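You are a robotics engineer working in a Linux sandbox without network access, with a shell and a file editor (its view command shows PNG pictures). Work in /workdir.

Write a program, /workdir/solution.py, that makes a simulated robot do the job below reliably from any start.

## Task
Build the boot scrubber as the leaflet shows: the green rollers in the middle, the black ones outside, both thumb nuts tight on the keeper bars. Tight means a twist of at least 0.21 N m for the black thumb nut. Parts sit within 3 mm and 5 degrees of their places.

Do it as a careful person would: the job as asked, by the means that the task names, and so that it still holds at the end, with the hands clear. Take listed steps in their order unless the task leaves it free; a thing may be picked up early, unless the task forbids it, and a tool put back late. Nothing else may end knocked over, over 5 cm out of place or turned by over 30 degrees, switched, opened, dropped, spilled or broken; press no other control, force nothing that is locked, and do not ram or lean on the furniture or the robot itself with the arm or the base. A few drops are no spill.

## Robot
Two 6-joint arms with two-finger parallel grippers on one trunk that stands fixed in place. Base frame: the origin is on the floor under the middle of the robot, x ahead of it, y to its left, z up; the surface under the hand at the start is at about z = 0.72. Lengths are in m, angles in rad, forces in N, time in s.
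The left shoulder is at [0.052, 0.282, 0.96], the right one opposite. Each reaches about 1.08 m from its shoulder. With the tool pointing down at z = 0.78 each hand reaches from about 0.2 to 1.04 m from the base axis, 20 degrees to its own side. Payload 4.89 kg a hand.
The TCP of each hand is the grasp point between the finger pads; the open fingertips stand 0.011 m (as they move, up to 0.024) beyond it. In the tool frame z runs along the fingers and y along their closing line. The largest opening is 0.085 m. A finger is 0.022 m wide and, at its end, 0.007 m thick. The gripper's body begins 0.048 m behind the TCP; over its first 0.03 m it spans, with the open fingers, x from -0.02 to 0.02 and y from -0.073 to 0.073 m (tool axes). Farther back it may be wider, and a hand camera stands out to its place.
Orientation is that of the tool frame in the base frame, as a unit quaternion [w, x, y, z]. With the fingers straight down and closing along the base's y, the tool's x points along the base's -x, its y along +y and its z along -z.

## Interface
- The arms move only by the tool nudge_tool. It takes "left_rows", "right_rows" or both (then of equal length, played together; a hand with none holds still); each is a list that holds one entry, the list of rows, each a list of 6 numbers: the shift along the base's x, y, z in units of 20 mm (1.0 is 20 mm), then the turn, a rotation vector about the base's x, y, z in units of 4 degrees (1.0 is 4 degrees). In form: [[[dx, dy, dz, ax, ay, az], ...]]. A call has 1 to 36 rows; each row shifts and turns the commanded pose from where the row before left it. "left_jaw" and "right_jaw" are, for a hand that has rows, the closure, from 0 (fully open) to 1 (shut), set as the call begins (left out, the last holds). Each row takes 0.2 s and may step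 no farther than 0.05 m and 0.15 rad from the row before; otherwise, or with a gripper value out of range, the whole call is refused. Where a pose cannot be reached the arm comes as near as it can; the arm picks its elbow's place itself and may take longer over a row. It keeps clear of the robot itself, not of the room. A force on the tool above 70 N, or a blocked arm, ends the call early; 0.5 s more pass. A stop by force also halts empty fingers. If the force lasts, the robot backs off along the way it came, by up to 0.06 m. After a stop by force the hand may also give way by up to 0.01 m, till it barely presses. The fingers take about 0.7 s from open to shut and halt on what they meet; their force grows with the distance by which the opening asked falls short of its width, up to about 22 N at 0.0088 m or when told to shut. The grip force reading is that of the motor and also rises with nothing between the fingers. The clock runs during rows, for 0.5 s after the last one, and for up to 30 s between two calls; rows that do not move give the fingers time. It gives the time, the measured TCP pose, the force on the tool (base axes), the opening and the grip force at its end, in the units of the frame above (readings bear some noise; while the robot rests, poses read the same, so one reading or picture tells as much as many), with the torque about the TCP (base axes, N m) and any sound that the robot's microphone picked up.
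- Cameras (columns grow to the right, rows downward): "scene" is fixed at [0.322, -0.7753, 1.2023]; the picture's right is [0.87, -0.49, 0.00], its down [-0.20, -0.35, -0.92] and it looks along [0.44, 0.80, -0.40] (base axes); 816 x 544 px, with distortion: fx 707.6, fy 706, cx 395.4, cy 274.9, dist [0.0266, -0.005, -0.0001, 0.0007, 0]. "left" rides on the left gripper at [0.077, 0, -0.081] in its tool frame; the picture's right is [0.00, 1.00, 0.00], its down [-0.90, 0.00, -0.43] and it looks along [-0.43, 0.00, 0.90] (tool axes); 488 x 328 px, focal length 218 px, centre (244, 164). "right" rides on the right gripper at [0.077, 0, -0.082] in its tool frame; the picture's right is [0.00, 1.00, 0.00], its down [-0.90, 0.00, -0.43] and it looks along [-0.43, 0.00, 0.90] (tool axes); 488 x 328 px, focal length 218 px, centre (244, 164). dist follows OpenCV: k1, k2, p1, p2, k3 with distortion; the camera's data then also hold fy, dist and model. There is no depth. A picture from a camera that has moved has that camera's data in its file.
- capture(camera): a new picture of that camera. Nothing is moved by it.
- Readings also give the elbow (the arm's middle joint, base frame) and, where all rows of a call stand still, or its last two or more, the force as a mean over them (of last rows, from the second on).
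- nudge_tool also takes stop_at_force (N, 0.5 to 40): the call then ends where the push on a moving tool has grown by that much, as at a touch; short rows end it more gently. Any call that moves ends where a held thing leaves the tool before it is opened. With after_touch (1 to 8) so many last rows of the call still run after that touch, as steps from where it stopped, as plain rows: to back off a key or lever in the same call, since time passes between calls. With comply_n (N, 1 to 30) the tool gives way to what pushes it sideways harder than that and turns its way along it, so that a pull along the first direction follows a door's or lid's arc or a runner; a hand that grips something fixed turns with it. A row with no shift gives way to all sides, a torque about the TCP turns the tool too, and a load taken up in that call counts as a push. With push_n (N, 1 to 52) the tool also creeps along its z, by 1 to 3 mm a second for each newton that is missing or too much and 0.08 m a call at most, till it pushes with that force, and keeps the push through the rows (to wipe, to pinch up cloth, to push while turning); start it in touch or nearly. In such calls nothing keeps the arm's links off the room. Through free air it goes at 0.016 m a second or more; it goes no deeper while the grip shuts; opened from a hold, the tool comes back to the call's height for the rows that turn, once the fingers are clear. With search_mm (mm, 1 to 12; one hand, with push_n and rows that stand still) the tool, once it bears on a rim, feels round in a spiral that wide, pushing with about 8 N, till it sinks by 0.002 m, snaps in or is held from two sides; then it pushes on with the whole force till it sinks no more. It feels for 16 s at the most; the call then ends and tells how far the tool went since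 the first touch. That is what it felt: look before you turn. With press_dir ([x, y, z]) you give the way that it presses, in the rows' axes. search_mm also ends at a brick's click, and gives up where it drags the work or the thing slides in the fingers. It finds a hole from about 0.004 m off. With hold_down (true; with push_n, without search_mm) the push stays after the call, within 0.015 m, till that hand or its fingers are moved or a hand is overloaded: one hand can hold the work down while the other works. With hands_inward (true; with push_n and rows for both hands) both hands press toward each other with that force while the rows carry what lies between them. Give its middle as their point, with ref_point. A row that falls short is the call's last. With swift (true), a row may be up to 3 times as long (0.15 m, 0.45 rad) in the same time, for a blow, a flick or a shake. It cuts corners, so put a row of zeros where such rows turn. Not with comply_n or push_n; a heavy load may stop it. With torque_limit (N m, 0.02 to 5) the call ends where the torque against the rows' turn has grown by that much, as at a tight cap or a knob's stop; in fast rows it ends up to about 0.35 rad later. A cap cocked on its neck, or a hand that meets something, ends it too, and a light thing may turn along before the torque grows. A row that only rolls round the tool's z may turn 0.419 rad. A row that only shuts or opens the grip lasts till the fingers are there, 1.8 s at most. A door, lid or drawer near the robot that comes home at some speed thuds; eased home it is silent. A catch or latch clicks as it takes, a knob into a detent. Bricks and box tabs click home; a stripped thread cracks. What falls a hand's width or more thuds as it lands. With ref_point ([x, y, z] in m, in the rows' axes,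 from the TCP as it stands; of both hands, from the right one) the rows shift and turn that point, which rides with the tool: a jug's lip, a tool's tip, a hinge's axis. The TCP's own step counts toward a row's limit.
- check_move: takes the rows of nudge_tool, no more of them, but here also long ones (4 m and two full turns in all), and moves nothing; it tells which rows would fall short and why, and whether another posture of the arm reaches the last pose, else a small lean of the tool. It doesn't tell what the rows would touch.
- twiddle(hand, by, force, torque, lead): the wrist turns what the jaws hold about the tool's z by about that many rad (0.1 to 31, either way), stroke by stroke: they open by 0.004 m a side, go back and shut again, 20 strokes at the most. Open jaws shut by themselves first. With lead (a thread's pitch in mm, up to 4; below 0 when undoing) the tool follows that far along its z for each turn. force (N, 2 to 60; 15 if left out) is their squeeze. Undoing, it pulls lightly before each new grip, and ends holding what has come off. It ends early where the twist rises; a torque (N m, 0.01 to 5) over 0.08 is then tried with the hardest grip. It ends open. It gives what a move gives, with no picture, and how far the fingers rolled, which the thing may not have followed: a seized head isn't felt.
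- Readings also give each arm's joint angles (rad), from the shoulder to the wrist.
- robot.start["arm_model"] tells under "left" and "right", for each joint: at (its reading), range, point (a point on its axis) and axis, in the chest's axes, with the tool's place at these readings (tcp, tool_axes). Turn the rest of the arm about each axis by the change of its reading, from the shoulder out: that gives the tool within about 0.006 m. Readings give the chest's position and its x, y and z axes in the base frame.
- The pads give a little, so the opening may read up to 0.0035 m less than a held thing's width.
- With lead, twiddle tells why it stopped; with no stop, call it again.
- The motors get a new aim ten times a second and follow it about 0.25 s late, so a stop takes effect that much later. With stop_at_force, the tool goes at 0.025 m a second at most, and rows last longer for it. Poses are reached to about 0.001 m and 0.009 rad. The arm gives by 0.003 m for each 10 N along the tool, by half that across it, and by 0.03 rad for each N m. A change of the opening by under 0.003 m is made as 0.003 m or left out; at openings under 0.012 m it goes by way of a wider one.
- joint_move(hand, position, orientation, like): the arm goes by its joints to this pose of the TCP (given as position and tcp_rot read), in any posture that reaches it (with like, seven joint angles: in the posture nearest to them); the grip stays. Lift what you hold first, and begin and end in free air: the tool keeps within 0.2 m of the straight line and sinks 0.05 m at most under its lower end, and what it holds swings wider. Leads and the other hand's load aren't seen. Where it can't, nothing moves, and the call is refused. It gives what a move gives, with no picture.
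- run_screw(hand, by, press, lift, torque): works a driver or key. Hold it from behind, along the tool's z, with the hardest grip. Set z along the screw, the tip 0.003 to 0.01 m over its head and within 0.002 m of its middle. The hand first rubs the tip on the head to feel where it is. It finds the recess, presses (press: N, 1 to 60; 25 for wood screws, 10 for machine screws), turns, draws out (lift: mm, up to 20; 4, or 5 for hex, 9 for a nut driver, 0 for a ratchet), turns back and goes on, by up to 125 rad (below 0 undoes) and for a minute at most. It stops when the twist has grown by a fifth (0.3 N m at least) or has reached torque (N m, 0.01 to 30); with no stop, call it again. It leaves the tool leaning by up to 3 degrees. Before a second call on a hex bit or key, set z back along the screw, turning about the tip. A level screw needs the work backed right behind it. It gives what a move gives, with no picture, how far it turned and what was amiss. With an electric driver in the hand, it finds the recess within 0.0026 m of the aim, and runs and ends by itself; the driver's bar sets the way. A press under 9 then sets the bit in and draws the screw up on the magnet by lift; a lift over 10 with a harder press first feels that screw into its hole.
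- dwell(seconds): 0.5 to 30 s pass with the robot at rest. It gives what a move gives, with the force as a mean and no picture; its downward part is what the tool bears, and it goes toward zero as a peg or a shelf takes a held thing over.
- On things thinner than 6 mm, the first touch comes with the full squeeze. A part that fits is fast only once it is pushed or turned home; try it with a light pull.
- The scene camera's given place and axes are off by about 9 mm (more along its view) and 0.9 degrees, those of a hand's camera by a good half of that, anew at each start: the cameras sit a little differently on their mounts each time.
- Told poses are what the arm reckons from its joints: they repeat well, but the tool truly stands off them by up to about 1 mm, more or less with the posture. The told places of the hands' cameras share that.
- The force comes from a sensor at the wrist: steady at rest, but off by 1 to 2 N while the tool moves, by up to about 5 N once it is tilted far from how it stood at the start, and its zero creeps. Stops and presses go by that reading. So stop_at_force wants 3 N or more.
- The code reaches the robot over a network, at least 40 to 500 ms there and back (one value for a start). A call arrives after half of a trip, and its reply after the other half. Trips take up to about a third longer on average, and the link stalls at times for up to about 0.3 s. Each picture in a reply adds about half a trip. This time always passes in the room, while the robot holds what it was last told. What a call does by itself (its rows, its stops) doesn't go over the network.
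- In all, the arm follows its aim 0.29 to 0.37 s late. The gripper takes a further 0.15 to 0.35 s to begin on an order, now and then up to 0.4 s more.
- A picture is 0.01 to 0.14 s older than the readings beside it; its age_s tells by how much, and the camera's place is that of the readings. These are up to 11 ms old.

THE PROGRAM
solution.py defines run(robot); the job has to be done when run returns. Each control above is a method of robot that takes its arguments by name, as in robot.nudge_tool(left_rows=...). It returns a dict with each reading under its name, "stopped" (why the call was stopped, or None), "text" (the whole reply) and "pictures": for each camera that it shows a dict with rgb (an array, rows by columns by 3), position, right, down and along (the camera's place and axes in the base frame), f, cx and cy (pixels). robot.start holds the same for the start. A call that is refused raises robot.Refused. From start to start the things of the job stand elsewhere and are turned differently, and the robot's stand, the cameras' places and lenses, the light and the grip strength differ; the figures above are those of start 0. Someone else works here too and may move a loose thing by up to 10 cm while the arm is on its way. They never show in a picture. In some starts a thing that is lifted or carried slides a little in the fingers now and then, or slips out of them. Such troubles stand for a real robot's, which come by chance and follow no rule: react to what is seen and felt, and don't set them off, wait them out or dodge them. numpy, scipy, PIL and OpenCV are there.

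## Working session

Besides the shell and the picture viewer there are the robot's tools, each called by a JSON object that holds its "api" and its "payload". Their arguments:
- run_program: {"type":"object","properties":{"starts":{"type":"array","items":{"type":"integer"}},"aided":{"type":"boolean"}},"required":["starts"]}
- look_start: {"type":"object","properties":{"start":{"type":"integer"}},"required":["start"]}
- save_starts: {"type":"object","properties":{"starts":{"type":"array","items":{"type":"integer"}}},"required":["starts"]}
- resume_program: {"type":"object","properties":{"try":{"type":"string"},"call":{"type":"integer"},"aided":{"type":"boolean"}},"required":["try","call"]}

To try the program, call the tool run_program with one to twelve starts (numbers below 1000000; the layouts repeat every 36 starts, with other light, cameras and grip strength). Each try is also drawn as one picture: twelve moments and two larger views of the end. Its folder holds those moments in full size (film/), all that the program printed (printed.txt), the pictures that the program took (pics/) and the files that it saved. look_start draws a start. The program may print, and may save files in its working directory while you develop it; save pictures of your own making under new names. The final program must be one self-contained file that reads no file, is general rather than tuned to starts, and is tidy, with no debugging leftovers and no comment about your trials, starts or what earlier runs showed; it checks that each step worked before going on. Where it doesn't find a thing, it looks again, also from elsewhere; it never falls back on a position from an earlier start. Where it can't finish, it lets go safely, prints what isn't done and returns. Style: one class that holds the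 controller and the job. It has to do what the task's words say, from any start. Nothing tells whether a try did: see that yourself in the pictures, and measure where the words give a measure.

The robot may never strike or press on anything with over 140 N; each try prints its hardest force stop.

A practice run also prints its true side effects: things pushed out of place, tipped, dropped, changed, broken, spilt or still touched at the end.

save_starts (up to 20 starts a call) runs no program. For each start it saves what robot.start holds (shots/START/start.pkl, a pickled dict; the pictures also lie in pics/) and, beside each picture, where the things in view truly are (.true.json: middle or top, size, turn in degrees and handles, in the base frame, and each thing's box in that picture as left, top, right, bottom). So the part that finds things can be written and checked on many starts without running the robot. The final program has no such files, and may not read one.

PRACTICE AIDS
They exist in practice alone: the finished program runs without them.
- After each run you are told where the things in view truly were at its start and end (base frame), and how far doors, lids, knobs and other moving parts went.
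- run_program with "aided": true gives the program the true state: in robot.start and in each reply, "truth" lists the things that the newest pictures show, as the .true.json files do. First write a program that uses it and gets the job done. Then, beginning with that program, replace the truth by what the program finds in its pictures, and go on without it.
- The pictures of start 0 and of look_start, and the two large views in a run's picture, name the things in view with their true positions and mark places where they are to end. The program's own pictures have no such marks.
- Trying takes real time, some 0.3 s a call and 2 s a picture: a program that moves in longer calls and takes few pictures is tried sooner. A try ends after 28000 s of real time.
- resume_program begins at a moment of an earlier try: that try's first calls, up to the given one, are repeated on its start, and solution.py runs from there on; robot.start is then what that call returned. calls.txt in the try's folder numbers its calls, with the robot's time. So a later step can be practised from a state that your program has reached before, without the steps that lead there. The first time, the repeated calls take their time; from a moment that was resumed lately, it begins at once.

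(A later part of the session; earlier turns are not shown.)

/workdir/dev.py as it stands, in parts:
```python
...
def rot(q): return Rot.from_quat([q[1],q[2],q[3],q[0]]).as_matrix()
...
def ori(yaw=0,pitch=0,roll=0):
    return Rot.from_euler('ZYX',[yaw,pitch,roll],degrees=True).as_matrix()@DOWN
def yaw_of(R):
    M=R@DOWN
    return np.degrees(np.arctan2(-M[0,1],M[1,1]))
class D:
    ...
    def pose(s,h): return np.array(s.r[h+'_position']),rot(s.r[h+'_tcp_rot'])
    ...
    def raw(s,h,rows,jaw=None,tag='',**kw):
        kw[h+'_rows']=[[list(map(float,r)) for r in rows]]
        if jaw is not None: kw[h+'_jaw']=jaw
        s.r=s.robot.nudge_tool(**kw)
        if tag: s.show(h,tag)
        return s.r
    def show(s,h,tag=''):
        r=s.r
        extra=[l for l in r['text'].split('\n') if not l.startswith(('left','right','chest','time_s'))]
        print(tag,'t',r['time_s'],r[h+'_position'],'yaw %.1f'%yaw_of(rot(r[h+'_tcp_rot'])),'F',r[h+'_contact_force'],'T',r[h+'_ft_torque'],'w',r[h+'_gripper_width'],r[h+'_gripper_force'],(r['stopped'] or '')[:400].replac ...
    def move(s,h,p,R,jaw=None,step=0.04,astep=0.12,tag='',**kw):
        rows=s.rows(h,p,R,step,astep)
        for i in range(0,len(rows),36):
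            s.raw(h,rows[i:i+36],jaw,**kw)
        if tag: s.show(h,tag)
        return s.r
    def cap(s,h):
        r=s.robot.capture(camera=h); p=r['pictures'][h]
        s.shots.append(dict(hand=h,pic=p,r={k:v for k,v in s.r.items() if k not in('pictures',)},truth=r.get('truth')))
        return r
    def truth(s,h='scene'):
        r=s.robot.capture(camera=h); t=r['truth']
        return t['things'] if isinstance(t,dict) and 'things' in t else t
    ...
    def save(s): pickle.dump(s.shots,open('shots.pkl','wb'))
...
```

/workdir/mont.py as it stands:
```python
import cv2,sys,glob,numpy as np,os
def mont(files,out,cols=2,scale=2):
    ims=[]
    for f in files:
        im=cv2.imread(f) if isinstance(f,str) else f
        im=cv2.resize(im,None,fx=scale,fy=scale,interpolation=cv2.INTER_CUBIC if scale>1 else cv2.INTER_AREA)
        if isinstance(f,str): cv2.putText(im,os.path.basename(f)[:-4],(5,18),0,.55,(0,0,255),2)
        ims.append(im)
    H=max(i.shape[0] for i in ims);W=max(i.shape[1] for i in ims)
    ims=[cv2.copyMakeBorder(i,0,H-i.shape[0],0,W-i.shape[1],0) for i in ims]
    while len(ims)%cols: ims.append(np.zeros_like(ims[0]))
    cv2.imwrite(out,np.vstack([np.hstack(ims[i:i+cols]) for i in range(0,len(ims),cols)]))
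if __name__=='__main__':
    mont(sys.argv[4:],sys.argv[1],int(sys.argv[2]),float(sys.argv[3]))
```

```bash
cd /workdir && python3 lay.py | head -80; python3 -c "
import pickle
s=pickle.load(open('shots/0/start.pkl','rb'))
print(s.keys())
import pprint
pprint.pprint(s['arm_model'])
print({k:(v if k!='rgb' else v.shape) for k,v in s['pictures']['right'].items()})
print({k:(v if k!='rgb' else v.shape) for k,v in s['pictures']['scene'].items()})
"
```

```text
 0 F(0.773,-0.060,-90.0) N(83,-337,z20) N(94,369,z20) B(-91,299,z18,y103) 11
 1 F(0.723,-0.060,-90.0) N(96,-349,z20) N(158,284,z8) G(153,-86,z18,y90) B(29,349,z18,y-91) 11
 2 F(0.873,-0.010,-90.0) N(35,-371,z20) N(65,374,z20) G(162,83,z18,y-89) B(-83,313,z18,y-76) 11
 3 F(0.823,-0.060,-90.0) N(-11,-405,z8) N(-2,357,z20) 11
 4 F(0.723,-0.060,-90.0) N(100,-398,z8) N(119,386,z10,T39) L(285,49,z133,y-100) B(-41,331,z18,y103) 12
 5 F(0.723,-0.060,-90.0) N(101,-360,z20) N(-39,367,z20) L(331,-52,z133,y-88) 12
 6 F(0.773,-0.060,-90.0) N(40,-396,z8) N(-82,332,z20) B(-23,-289,z18,y-86) 11
 7 F(0.723,-0.010,-90.0) N(1,-411,z8) N(134,335,z20) G(155,-460,z19,y7) B(11,-278,z18,y89) 11
 8 F(0.773,-0.060,-90.0) N(28,-366,z20) N(149,170,z8) B(58,279,z18,y94) 11
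 9 F(0.773,-0.060,-90.0) N(38,-347,z20) N(150,126,z8) B(-78,328,z18,y60) 10
10 F(0.723,-0.010,-90.0) N(6,-409,z8) N(81,364,z20) B(-67,287,z18,y92) 11
11 F(0.823,-0.010,None) N(29,-334,z20) N(46,371,z20) B(112,275,z18,y-91) 9
12 F(0.723,-0.010,-90.0) N(85,-369,z20) N(-62,358,z20) 11
13 F(0.773,-0.060,-90.0) N(83,-366,z20) N(149,295,z10,T21) B(57,-293,z18,y94) B(-63,358,z18,y-94) 11
14 F(0.773,-0.060,-90.0) K(159,-174,z18,y-94) N(-11,-389,z10,T20) N(151,171,z8) 11
15 F(0.723,-0.010,-90.0) N(78,-390,z14,T90) N(13,397,z14,T90) 11
16 F(0.723,0.040,-90.0) K(104,-422,z18,y171) N(76,-347,z20) N(41,374,z20) 11
17 F(0.773,-0.060,-90.0) N(23,-358,z20) N(151,242,z8) 10
18 F(0.723,-0.060,-90.0) N(73,-414,z8) N(57,388,z10,T39) B(142,205,z17,y29,T170) 11
19 F(0.723,-0.060,-90.0) N(57,-414,z8) N(157,223,z8) 11
20 F(0.773,-0.060,-90.0) N(21,-373,z20) N(158,168,z8) B(53,313,z18,y103) 11
21 F(0.773,-0.010,-90.0) N(-9,-406,z8) N(-66,356,z20) 11
22 F(0.723,0.040,-90.0) N(10,-385,z13,T61) N(154,220,z8) B(30,331,z18,y-109) 11
23 F(0.589,0.433,-45.0) K(161,-161,z34,y45) K(-117,118,z34,y45) N(322,-186,z20) N(-126,334,z10,T24) G(117,-117,z34,y45) G(-161,162,z34,y45) B(205,-205,z18,y-45) B(-286,156,z18,y-47) 10
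24 F(0.823,-0.060,-90.0) N(-54,-384,z14,T90) N(24,338,z20) 10
25 F(0.823,0.040,-90.0) N(18,-340,z20) N(-13,361,z20) 11
26 F(0.773,-0.060,-90.0) N(81,-403,z8) N(-75,346,z20) 11
27 F(0.773,-0.060,-90.0) N(18,-406,z8) N(-64,349,z20) 11
28 F(0.723,-0.010,-90.0) N(91,-415,z8) N(114,344,z20) 11
29 F(0.773,-0.010,-90.0) N(5,-353,z20) N(-16,336,z20) 11
30 F(0.773,-0.060,-90.0) N(7,-420,z8) N(68,362,z20) G(160,-200,z19,y88) B(-26,287,z18,y-96) 11
31 F(0.823,-0.010,-90.0) N(21,-360,z20) N(115,341,z20) G(42,268,z30,y14) B(165,81,z10,y-5,T90) 11
32 F(0.773,-0.060,-90.0) N(31,-359,z20) N(-21,390,z14,T90) 11
33 F(0.823,0.040,None) N(16,-395,z8) N(113,362,z20) B(-17,332,z18,y-58) 8
34 F(0.823,-0.060,-90.0) K(186,-276,z18,y-87,T120) N(80,-409,z8) N(-20,354,z20) 11
35 F(0.823,0.040,-90.0) N(-3,-389,z10,T21) N(157,211,z8) B(79,-296,z18,y91) B(84,343,z18,y-78) 10
dict_keys(['stopped', 'text', 'time_s', 'left_position', 'left_tcp_rot', 'left_contact_force', 'left_ft_torque', 'left_gripper_width', 'left_gripper_force', 'left_joint angles', 'left_elbow', 'right_position', 'right_tcp_rot', 'right_contact_force', 'right_ft_torque', 'right_gripper_width', 'right_gripper_force', 'right_joint angles', 'right_elbow', 'chest position', 'chest axes', 'pictures', 'arm_model'])
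{'left': {'at': [0.06074, 0.14085, 0.0, 1.57429, 1.71566, 1.57045, 0.06039],
          'axis': [[0.0, 0.0, -1.0],
                   [0.0606, 0.9982, 0.0],
                   [0.0, 0.0, 0.0],
                   [0.0606, 0.9982, 0.0],
                   [-0.0606, -0.9982, 0.0],
                   [0.9982, -0.0606, 0.0004],
                   [-0.0004, 0.0004, 1.0]],
          'point': [[0.06, 0.42, 0.0],
                    [0.0516, 0.2823, 0.0],
                    [0.0516, 0.2823, 0.0],
                    [0.1192, 0.4094, 0.4208],
                    [0.5064, 0.3859, 0.3644],
                    [0.4987, 0.2591, 0.3644],
                    [0.5985, 0.253, 0.2644]],
          'range': [[-2.96706, 2.96706],
                    [-1.65806, 1.95477],
                    [0.0, 0.0],
                    [0.03491, 2.86234],
                    [-1.15192, 4.76475],
                    [-2.96706, 2.96706],
                    [-3.05433, 3.05433]],
          'slides': [False, False, False, False, False, False, False],
          'tcp': [0.5986, 0.2529, 0.1224],
          'tool_axes': [[-1.0, 0.0003, -0.0004],
                        [0.0003, 1.0, -0.0004],
                        [0.0004, -0.0004, -1.0]]},
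 'right': {'at': [0.01117, 0.25883, 0.0, 1.51896, 1.77762, 1.57097, 0.01152],
           'axis': [[0.0, 0.0, 1.0],
                    [-0.0111, 0.9999, 0.0],
                    [0.0, 0.0, 0.0],
                    [-0.0111, 0.9999, 0.0],
                    [0.0111, -0.9999, 0.0],
                    [-0.9999, -0.0111, 0.0001],
                    [-0.0001, -0.0001, -1.0]],
           'point': [[0.06, -0.42, 0.0],
                     [0.0585, -0.282, 0.0],
                     [0.0585, -0.282, 0.0],
                     [0.1687, -0.4118, 0.4108],
                     [0.5523, -0.4075, 0.3303],
                     [0.5509, -0.2806, 0.3303],
                     [0.6509, -0.2795, 0.2303]],
           'range': [[-2.96706, 2.96706],
                     [-1.65806, 1.95477],
                     [0.0, 0.0],
                     [0.03491, 2.86234],
                     [-1.15192, 4.76475],
                     [-2.96706, 2.96706],
                     [-3.05433, 3.05433]],
           'slides': [False, False, False, False, False, False, False],
           'tcp': [0.6509, -0.2795, 0.0882],
           'tool_axes': [[-1.0, 0.0005, 0.0001],
                         [0.0005, 1.0, -0.0001],
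                         [-0.0001, -0.0001, -1.0]]}}
{'position': array([ 0.573 , -0.2785,  1.1284]), 'right': array([ 1.6e-03,  1.0e+00, -7.0e-04]), 'down': array([ 0.9027, -0.0011,  0.4301]), 'along': array([ 0.4301, -0.0013, -0.9027]), 'f': 217.8, 'cx': 244.0, 'cy': 164.0, 'age_s': 0.04, 'rgb': (328, 488, 3)}
{'position': array([ 0.322 , -0.7753,  1.2023]), 'right': array([ 0.8739, -0.486 ,  0.    ]), 'down': array([-0.1956, -0.3518, -0.9154]), 'along': array([ 0.4449,  0.8   , -0.4025]), 'f': 707.6, 'cx': 395.4, 'cy': 274.9, 'fy': 706.0, 'dist': array([ 0.0266, -0.005 , -0.0001,  0.0007,  0.    ]), 'model': 'radial', 'age_s': 0.043, 'rgb': (544, 816, 3)}
```

View /workdir/start0/pics/000_scene.png

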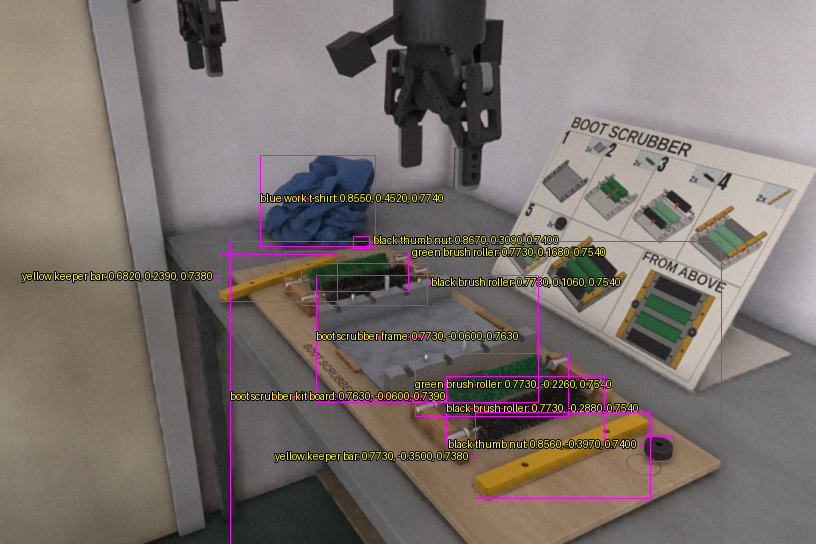

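```bash
cd /workdir && python3 -c "
import pickle,numpy as np,cv2
from mont import mont
from dev import *
for run in ['004','005','008']:
    S=pickle.load(open(f'runs/{run}_start0/shots.pkl','rb'))
    for i,s in enumerate(S):
        h=s['hand'];r=s['r']
        R=rot(r[h+'_tcp_rot'])
        print(run,i,h[0],r[h+'_position'],'yaw%.0f tilt%.0f'%(yaw_of(R),np.degrees(np.arccos(-R[2,2]))),r[h+'_gripper_width'])
S=pickle.load(open('runs/004_start0/shots.pkl','rb'))
mont([S[i]['pic']['rgb'][...,::-1].copy() for i in (0,2,5,8,11,14)],'view/a.png',3,1.2)
"
```

```text
004 0 r [0.7733, -0.059, 0.9206] yaw-0 tilt0 0.0852
004 1 r [0.7999, -0.0604, 0.8592] yaw0 tilt0 0.0852
004 2 r [0.7737, -0.0609, 0.8803] yaw90 tilt0 0.0852
004 3 r [0.7732, -0.1395, 0.8304] yaw90 tilt0 0.0852
004 4 r [0.7725, 0.0395, 0.8297] yaw90 tilt0 0.0852
004 5 r [0.7732, -0.059, 0.8793] yaw-0 tilt15 0.0852
004 6 r [0.8, -0.1597, 0.8301] yaw-0 tilt0 0.0852
004 7 r [0.7398, -0.1598, 0.8198] yaw-0 tilt0 0.0852
004 8 r [0.7729, -0.0614, 0.8805] yaw-90 tilt0 0.0852
004 9 r [0.773, -0.1797, 0.8295] yaw-90 tilt0 0.0852
004 10 r [0.7729, -0.2398, 0.8302] yaw-90 tilt0 0.0852
004 11 r [0.7731, -0.3601, 0.7996] yaw-90 tilt0 0.0852
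004 12 r [0.7731, -0.3498, 0.7995] yaw0 tilt0 0.0852
004 13 r [0.8558, -0.3974, 0.7705] yaw0 tilt0 0.0852
004 14 r [0.8561, -0.3968, 0.7998] yaw-0 tilt15 0.0852
004 15 r [0.7002, -0.2262, 0.7996] yaw-0 tilt0 0.0852
004 16 r [0.7001, -0.2262, 0.8499] yaw0 tilt0 0.0592
004 17 r [0.7001, -0.2261, 0.8499] yaw-0 tilt0 0.0424
004 18 r [0.7001, -0.2261, 0.8499] yaw0 tilt0 0.0344
004 19 r [0.7002, -0.2261, 0.8499] yaw0 tilt0 0.0252
004 20 r [0.699, -0.2253, 0.8508] yaw0 tilt0 0.0172
004 21 r [0.7003, -0.2259, 0.85] yaw-0 tilt0 0.0084
005 0 r [0.7727, -0.2261, 0.79] yaw-0 tilt0 0.0524
005 1 r [0.7742, -0.2259, 0.7655] yaw-0 tilt0 0.0364
005 2 r [0.7728, -0.2259, 0.8392] yaw-0 tilt0 0.0364
005 3 r [0.801, -0.0598, 0.7899] yaw90 tilt0 0.0364
005 4 r [0.801, -0.0597, 0.7744] yaw90 tilt0 0.0364
005 5 r [0.8012, -0.0603, 0.8396] yaw90 tilt0 0.0464
005 6 l [0.7733, 0.1682, 0.7906] yaw-0 tilt0 0.0524
005 7 l [0.7727, 0.1681, 0.7651] yaw-0 tilt0 0.0364
005 8 l [0.7728, 0.168, 0.8397] yaw0 tilt0 0.0364
005 9 l [0.7449, -0.0596, 0.7898] yaw-90 tilt0 0.0364
005 10 l [0.7456, -0.06, 0.7739] yaw-90 tilt0 0.0364
005 11 l [0.7451, -0.0598, 0.8399] yaw-90 tilt0 0.0464
005 12 r [0.7727, -0.2881, 0.7905] yaw0 tilt0 0.0524
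005 13 r [0.7736, -0.2878, 0.7647] yaw-0 tilt0 0.0364
005 14 r [0.7721, -0.2883, 0.8401] yaw-0 tilt0 0.0364
005 15 r [0.8564, -0.0602, 0.7895] yaw90 tilt0 0.0364
005 16 r [0.8569, -0.0603, 0.7737] yaw90 tilt0 0.0364
005 17 r [0.857, -0.0603, 0.8399] yaw90 tilt0 0.0464
005 18 l [0.773, 0.1056, 0.7906] yaw0 tilt0 0.0524
005 19 l [0.7724, 0.106, 0.7643] yaw-0 tilt0 0.0364
005 20 l [0.773, 0.1056, 0.8402] yaw-0 tilt0 0.0364
005 21 l [0.6887, -0.0603, 0.7909] yaw-90 tilt0 0.0364
005 22 l [0.6889, -0.0607, 0.7732] yaw-90 tilt0 0.0364
005 23 l [0.689, -0.0597, 0.8398] yaw-90 tilt0 0.0464
005 24 r [0.7728, -0.3509, 0.7575] yaw0 tiltnan 0.02
005 25 r [0.7724, -0.3494, 0.8402] yaw-0 tilt0 0.02
005 26 r [0.7732, -0.1603, 0.8251] yaw-0 tilt0 0.02
005 27 r [0.7735, -0.16, 0.7944] yaw-0 tilt0 0.02
008 0 r [0.8442, -0.318, 0.7582] yaw0 tilt0 0.04
008 1 r [0.844, -0.318, 0.7581] yaw0 tilt0 0.0284
008 2 r [0.8438, -0.3181, 0.8397] yaw0 tilt0 0.0284
008 3 r [0.7728, -0.1594, 0.8277] yaw-0 tilt0 0.0284
008 4 r [0.7731, -0.1604, 0.8119] yaw0 tilt0 0.028
008 5 r [0.7731, -0.1604, 0.8119] yaw0 tilt0 0.028
008 6 r [0.773, -0.1601, 0.8094] yaw-139 tilt1 0.042
008 7 r [0.7727, -0.1603, 0.8061] yaw-139 tilt1 0.0416
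008 8 r [0.7736, -0.1599, 0.8052] yaw15 tilt1 0.0412
008 9 r [0.7727, -0.1602, 0.804] yaw132 tilt1 0.0412
008 10 r [0.7718, -0.1597, 0.8033] yaw-22 tilt2 0.0412
008 11 r [0.7719, -0.1597, 0.8038] yaw-30 tilt1 0.0412<string>:10: RuntimeWarning: invalid value encountered in arccos
```

View /workdir/view/a.png

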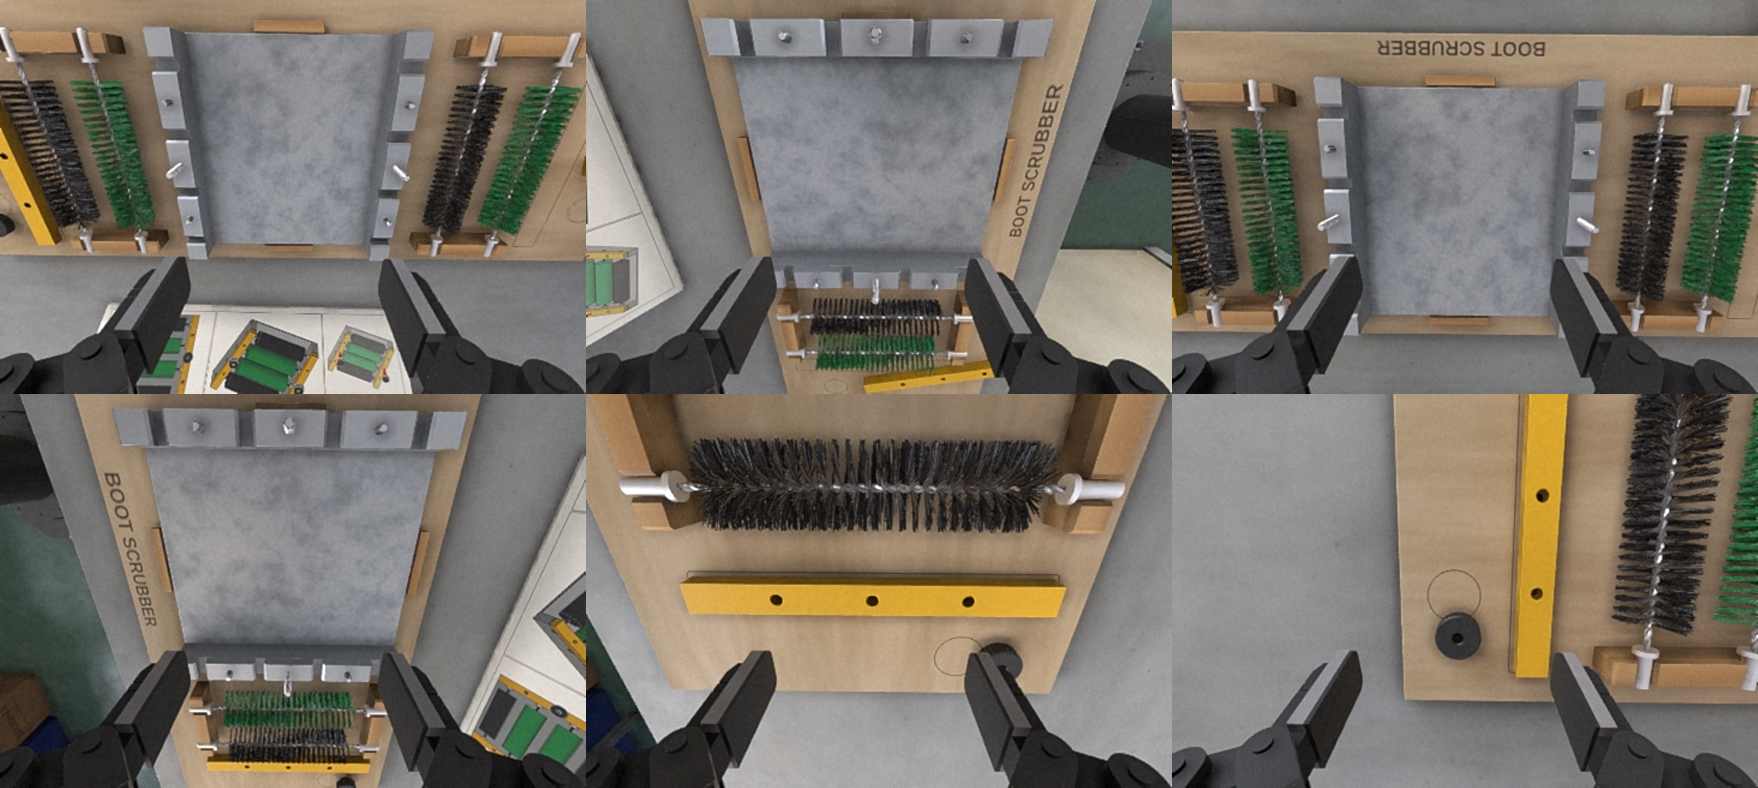

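```bash
cd /workdir && cat > solution.py <<'EOF'
import sys; sys.path.insert(0,'/workdir')
from dev import *
def look(d,h,target,yaw,tilt,dist):
    # camera looks at target along its upper part
    R=ori(yaw,tilt)
    cam=np.array([0.077,0,-0.081]); al=np.array([-0.30,0,0.954])
    p=np.array(target)-R@(cam+al*dist)
    p0,R0=d.pose(h)
    d.move(h,[p0[0],p0[1],max(p0[2],0.88)],R0)
    d.move(h,[p[0],p[1],0.9],R); d.move(h,p,R); d.raw(h,[[0]*6]*2); d.cap(h); d.show(h)
def run(robot):
    d=D(robot)
    T=d.truth('scene')+d.truth('left')+d.truth('right')
    seen=set()
    for t in T:
        k=tuple(t['centre'])
        if k in seen: continue
        seen.add(k)
        if ('nut' in t['name'] or 'bar' in t['name']) and t['tilt']>60:
            print(t)
            h='left' if t['centre'][1]>0 else 'right'
            if 'nut' in t['name']:
                for yaw in (0,90,-90,160 if h=='right' else -160):
                    look(d,h,t['centre'],yaw,-22,0.15)
            else:
                for yaw,tl in ((0,-20),(90,-10),(-90,-10)):
                    look(d,h,t['centre'],yaw,tl,0.19)
    d.save()
EOF
```

```text
(no output)
```

{"api": "run_program", "payload": {"starts": [15,18], "aided": true}}

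```text
start 15: the program ran to its end; ended at 85 s after 44 calls; force stops 0; side effects: shirt is still touched; picture: runs/010_start15/film.png
truly, at the start (base frame, m): black brush roller middle [0.723, 0.156, 0.754], turned 0.0 degrees; green brush roller middle [0.723, 0.218, 0.754], turned 0.0 degrees; green brush roller middle [0.723, -0.176, 0.754], turned 0.0 degrees; black brush roller middle [0.723, -0.238, 0.754], turned 0.0 degrees; yellow keeper bar middle [0.723, 0.28, 0.738], turned -90.0 degrees; yellow keeper bar middle [0.723, -0.3, 0.738], turned -90.0 degrees; black thumb nut middle [0.736, 0.387, 0.734], turned 0.0 degrees; black thumb nut middle [0.801, -0.4, 0.734], turned 2.0 degrees; boot scrubber frame middle [0.723, -0.01, 0.763], turned -90.0 degrees; boot scrubber kit board middle [0.713, -0.01, 0.739], turned -90.0 degrees; blue work t-shirt middle [0.805, 0.502, 0.774], its own corners (two of the hem, then the upper outer ends) [[0.844, 0.581, 0.722], [0.803, 0.538, 0.721], [0.751, 0.586, 0.746], [0.787, 0.58, 0.721]], the middle of its top edge [0.797, 0.486, 0.813], 10% lying open
truly, at the end (base frame, m): black brush roller middle [0.723, 0.156, 0.754], turned 0.0 degrees; green brush roller middle [0.723, 0.218, 0.754], turned 0.0 degrees; green brush roller middle [0.723, -0.176, 0.754], turned 0.0 degrees; black brush roller middle [0.723, -0.238, 0.754], turned 0.0 degrees; yellow keeper bar middle [0.723, 0.28, 0.738], turned -90.0 degrees; yellow keeper bar middle [0.723, -0.3, 0.738], turned -90.0 degrees; black thumb nut middle [0.736, 0.387, 0.734], turned 0.0 degrees; black thumb nut middle [0.801, -0.4, 0.734], turned 2.0 degrees; blue work t-shirt middle [0.805, 0.502, 0.774], its own corners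 (two of the hem, then the upper outer ends) [[0.844, 0.581, 0.722], [0.803, 0.538, 0.721], [0.751, 0.586, 0.746], [0.787, 0.58, 0.721]], the middle of its top edge [0.797, 0.486, 0.813], 10% lying open; boot scrubber frame middle [0.723, -0.01, 0.763], turned -90.0 degrees; boot scrubber kit board middle [0.713, -0.01, 0.739], turned -90.0 degrees
{'name': 'black thumb nut', 'centre': [0.736, 0.387, 0.734], 'size': [0.028, 0.028, 0.016], 'yaw': 0.0, 'tilt': 90, 'foot_top_z': [0.714, 0.753]}
 t 8.9 [0.7426, 0.3872, 0.8044] yaw 0.5 F [1.4, 1.1, 0.1] T [-0.14, 0.2, -0.03] w 0.0851 0.1  []
 t 18.3 [0.736, 0.3931, 0.8035] yaw 89.7 F [-1.0, -0.1, -0.1] T [0.02, -0.13, -0.04] w 0.0851 0.0  []
 t 29.8 [0.7355, 0.3645, 0.8868] yaw -56.9 F [2.2, 1.4, 0.1] T [-0.18, 0.28, -0.11] w 0.0851 0.0  ['hardest press of base, trunk or arm so far: 33 N', 'stops so far: 2']
 t 39.3 [0.7297, 0.385, 0.8032] yaw -160.1 F [0.3, -0.1, 0.5] T [0.04, 0.0, -0.03] w 0.0851 0.0  ['hardest press of base, trunk or arm so far: 33 N', 'stops so far: 2']
{'name': 'black thumb nut', 'centre': [0.801, -0.4, 0.734], 'size': [0.028, 0.028, 0.016], 'yaw': 2.0, 'tilt': 90, 'foot_top_z': [0.716, 0.751]}
 t 47.9 [0.807, -0.4002, 0.8032] yaw -0.2 F [-0.5, 0.7, -0.8] T [-0.11, -0.13, -0.04] w 0.0851 0.0  ['hardest press of base, trunk or arm so far: 33 N', 'stops so far: 2']
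 t 57.2 [0.8013, -0.394, 0.8035] yaw 90.1 F [-1.0, 0.4, 0.3] T [-0.09, -0.1, -0.07] w 0.0851 0.0  ['hardest press of base, trunk or arm so far: 33 N', 'stops so far: 2']
 t 69.0 [0.8012, -0.4069, 0.8043] yaw -90.0 F [-0.2, -0.1, -0.6] T [-0.01, -0.06, 0.0] w 0.0851 0.0  ['hardest press of base, trunk or arm so far: 33 N', 'stops so far: 2']
 t 84.0 [0.7951, -0.3975, 0.8032] yaw 160.2 F [-0.9, -0.1, 0.5] T [0.02, -0.12, -0.04] w 0.0851 0.1  ['hardest press of base, trunk or arm so far: 33 N', 'stops so far: 2']

start 18: the program ran to its end; ended at 23 s after 18 calls; force stops 0; side effects: none; picture: runs/010_start18/film.png
truly, at the start (base frame, m): black brush roller middle [0.723, 0.106, 0.754], turned 0.0 degrees; green brush roller middle [0.723, 0.168, 0.754], turned 0.0 degrees; green brush roller middle [0.723, -0.226, 0.754], turned 0.0 degrees; black brush roller middle [0.723, -0.288, 0.754], turned 0.0 degrees; yellow keeper bar middle [0.865, 0.145, 0.737], turned 29.0 degrees; yellow keeper bar middle [0.723, -0.35, 0.738], turned -90.0 degrees; black thumb nut middle [0.78, 0.328, 0.73], turned 102.0 degrees; black thumb nut middle [0.796, -0.474, 0.728], turned -175.0 degrees; blue work t-shirt middle [0.804, 0.453, 0.774], its own corners (two of the hem, then the upper outer ends) [[0.844, 0.531, 0.722], [0.803, 0.488, 0.721], [0.751, 0.536, 0.746], [0.787, 0.53, 0.721]], the middle of its top edge [0.797, 0.436, 0.813], 10% lying open; boot scrubber frame middle [0.723, -0.06, 0.763], turned -90.0 degrees; boot scrubber kit board middle [0.713, -0.06, 0.739], turned -90.0 degrees
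truly, at the end (base frame, m): black brush roller middle [0.723, 0.106, 0.754], turned 0.0 degrees; green brush roller middle [0.723, 0.168, 0.754], turned 0.0 degrees; green brush roller middle [0.723, -0.226, 0.754], turned 0.0 degrees; black brush roller middle [0.723, -0.288, 0.754], turned 0.0 degrees; yellow keeper bar middle [0.865, 0.145, 0.737], turned 29.0 degrees; yellow keeper bar middle [0.723, -0.35, 0.738], turned -90.0 degrees; black thumb nut middle [0.78, 0.328, 0.73], turned 102.0 degrees; black thumb nut middle [0.796, -0.474, 0.728], turned -175.0 degrees; boot scrubber leaflet middle [1.049, -0.022, 0.853], turned -86.0 degrees; boot scrubber frame middle [0.723, -0.06, 0.763], turned -90.0 degrees; boot scrubber kit board middle [0.713, -0.06, 0.739], turned -90.0 degrees; blue work t-shirt middle [0.804, 0.453, 0.774], its own corners (two of the hem, then the upper outer ends) [[0.844, 0.531, 0.722], [0.803, 0.488, 0.721], [0.751, 0.536, 0.746], [0.787, 0.53, 0.721]], the middle of its top edge [0.797, 0.436, 0.813], 10% lying open
{'name': 'yellow keeper bar', 'centre': [0.865, 0.145, 0.737], 'size': [0.02, 0.22, 0.012], 'yaw': 29.0, 'tilt': 170, 'foot_top_z': [0.72, 0.754]}
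 t 6.3 [0.8498, 0.1459, 0.8382] yaw 0.1 F [-0.6, -0.4, -0.6] T [0.04, -0.08, 0.0] w 0.0853 0.0  []
 t 13.4 [0.8651, 0.1467, 0.8392] yaw 89.9 F [0.1, 0.2, 0.1] T [-0.02, 0.06, 0.01] w 0.0853 0.1  []
 t 22.9 [0.8644, 0.1423, 0.8395] yaw -90.0 F [-0.2, -0.6, 0.6] T [0.1, -0.04, 0.0] w 0.0853 0.1  []
```

```bash
cd /workdir && grep -n -i "block\|stop" runs/010_start15/calls.txt | cut -c1-400 | head; python3 -c "
import pickle,numpy as np,cv2
from mont import mont
S=pickle.load(open('runs/010_start15/shots.pkl','rb'))
ims=[S[i]['pic']['rgb'][70:190,184:304,::-1].copy() for i in (0,1,3,4,5,6,7)]
ims=[(255*(i/255.)**0.55).astype('u1') for i in ims]
mont(ims,'view/a.png',4,3)
S=pickle.load(open('runs/010_start18/shots.pkl','rb'))
mont([s['pic']['rgb'][:260,60:428,::-1].copy() for s in S],'view/b.png',3,1.4)
"
```

```text
(no output)
```

View /workdir/view/a.png

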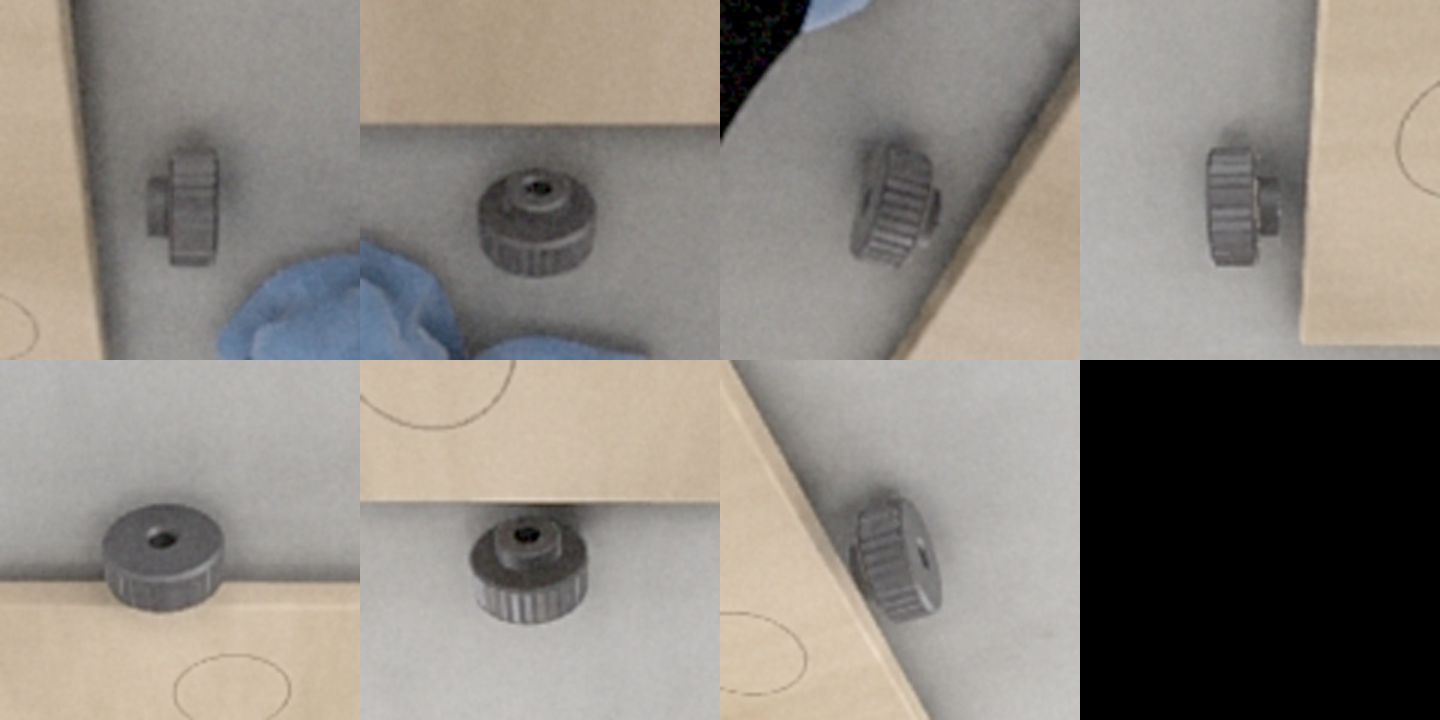

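View /workdir/view/b.png

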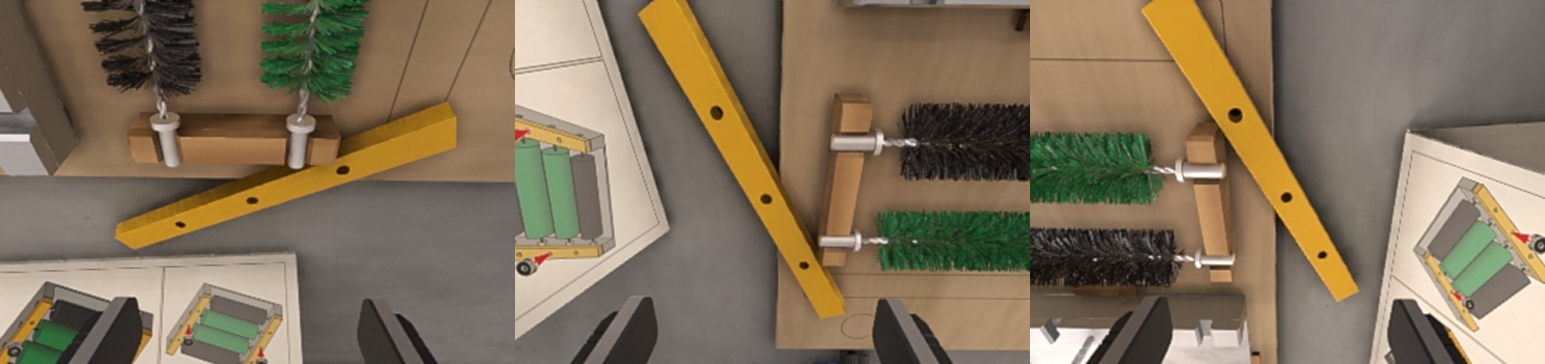

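View /workdir/runs/010_start15/film.png

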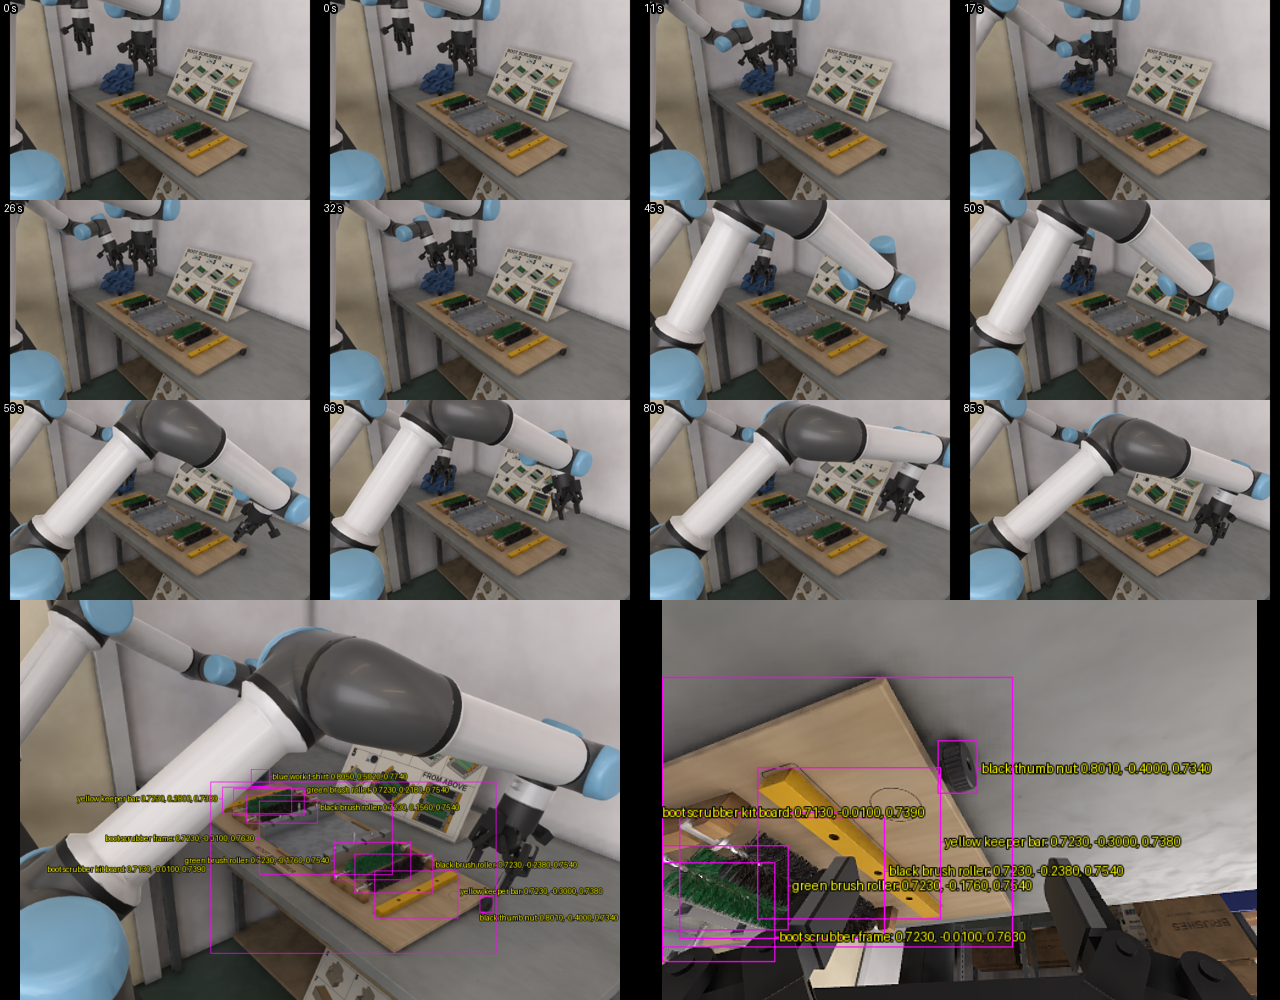

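```bash
cd /workdir && cat > t1.py <<'EOF'
import pickle
from dev import *
from ba import *
st=pickle.load(open('shots/15/start.pkl','rb'))
S=pickle.load(open('runs/010_start15/shots.pkl','rb'))
def fk(m,q,c):
    R=np.eye(3);t=np.zeros(3);pts=[];ax=[]
    for a,p,q0,qq in zip(m['axis'],m['point'],m['at'],q):
        pts.append(R@p+t+c);ax.append(R@a)
        if np.linalg.norm(a)<.5: continue
        Q=Rot.from_rotvec(np.array(a)*(qq-q0)).as_matrix()
        t=t+R@(np.array(p)-Q@p);R=R@Q
    return np.array(pts),np.array(ax),R@m['tcp']+t+c
for s in S[:4]:
    pts,ax,tcp=fk(st['arm_model']['left'],s['r']['left_joint angles'],np.array(st['chest position']))
    print(s['r']['left_joint angles'],tcp,s['r']['left_position']);print(pts[3:6],ax[4])
print(S[2]['r']['text'][-600:])
EOF
python3 t1.py; sed -n 10,18p runs/010_start15/calls.txt | cut -c1-200
python3 -c "
from mont import mont
mont(['shots/15/pics/000_left.png','shots/25/pics/000_left.png','shots/23/pics/000_left.png','shots/23/pics/000_right.png'],'view/a.png',2,1.3)"
```

```text
[-0.171, 0.625, 0.0, 1.876, 2.892, 1.508, -0.152] [0.7433 0.3866 0.8052] [0.7426, 0.3872, 0.8044]
[[0.3064 0.4554 1.3047]
 [0.5373 0.4953 0.9905]
 [0.5589 0.3701 0.9905]] [ 0.1702 -0.9854  0.    ]
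[-0.024, 0.709, 0.0, 1.573, 2.288, 1.955, 1.539] [0.736 0.393 0.803] [0.736, 0.3931, 0.8035]
[[0.337  0.4197 1.2826]
 [0.6338 0.4268 1.0268]
 [0.6368 0.2998 1.0268]] [ 0.024  -0.9997 -0.    ]
[-0.246, 0.489, 0.0, 1.733, 2.358, 1.213, -1.216] [0.7354 0.364  0.8866] [0.7355, 0.3645, 0.8868]
[[0.2555 0.4618 1.3353]
 [0.5579 0.5377 1.0977]
 [0.5888 0.4145 1.0977]] [ 0.2435 -0.9699 -0.    ]
[-0.173, 0.806, 0.0, 1.267, 1.696, 1.506, -2.978] [0.7304 0.3851 0.8043] [0.7297, 0.385, 0.8032]
[[0.3634 0.4659 1.2543]
 [0.7019 0.525  1.0657]
 [0.7237 0.3999 1.0657]] [ 0.1722 -0.985   0.    ]
 0.462, 1.3352]
right_position: [0.5524, -0.0935, 1.0294]
right_tcp_rot: [0.0, 0.001, 1.0, 0.0]
right_contact_force: [-0.6, 0.7, -0.3]
right_mean force: [-0.51, 0.59, -0.2]
right_ft_torque: [-0.09, -0.07, -0.01]
right_gripper_width: 0.0851
right_gripper_force: 0.0
right_joint angles: [0.356, 0.23, 0.0, 1.606, 1.836, 1.571, 0.358]
right_elbow: [0.1479, -0.38, 1.3739]
left joints allow a turn about the tool's z of: [1.745, -4.189]
chest position: [0.0002, -0.0, 0.9601]
chest axes: [[1.0, 0.0, 0.0], [0.0, 1.0, 0.0], [0.0, 0.0, 1.0]]
hardest press of base, trunk or arm so far: 33 N
stops so far: 2
10 15.1 s nudge_tool
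11 16.8 s nudge_tool
12 18.3 s nudge_tool
13 18.8 s capture
14 20.5 s nudge_tool
15 26.1 s nudge_tool
16 28.3 s nudge_tool
17 29.8 s nudge_tool
18 30.3 s capture
```

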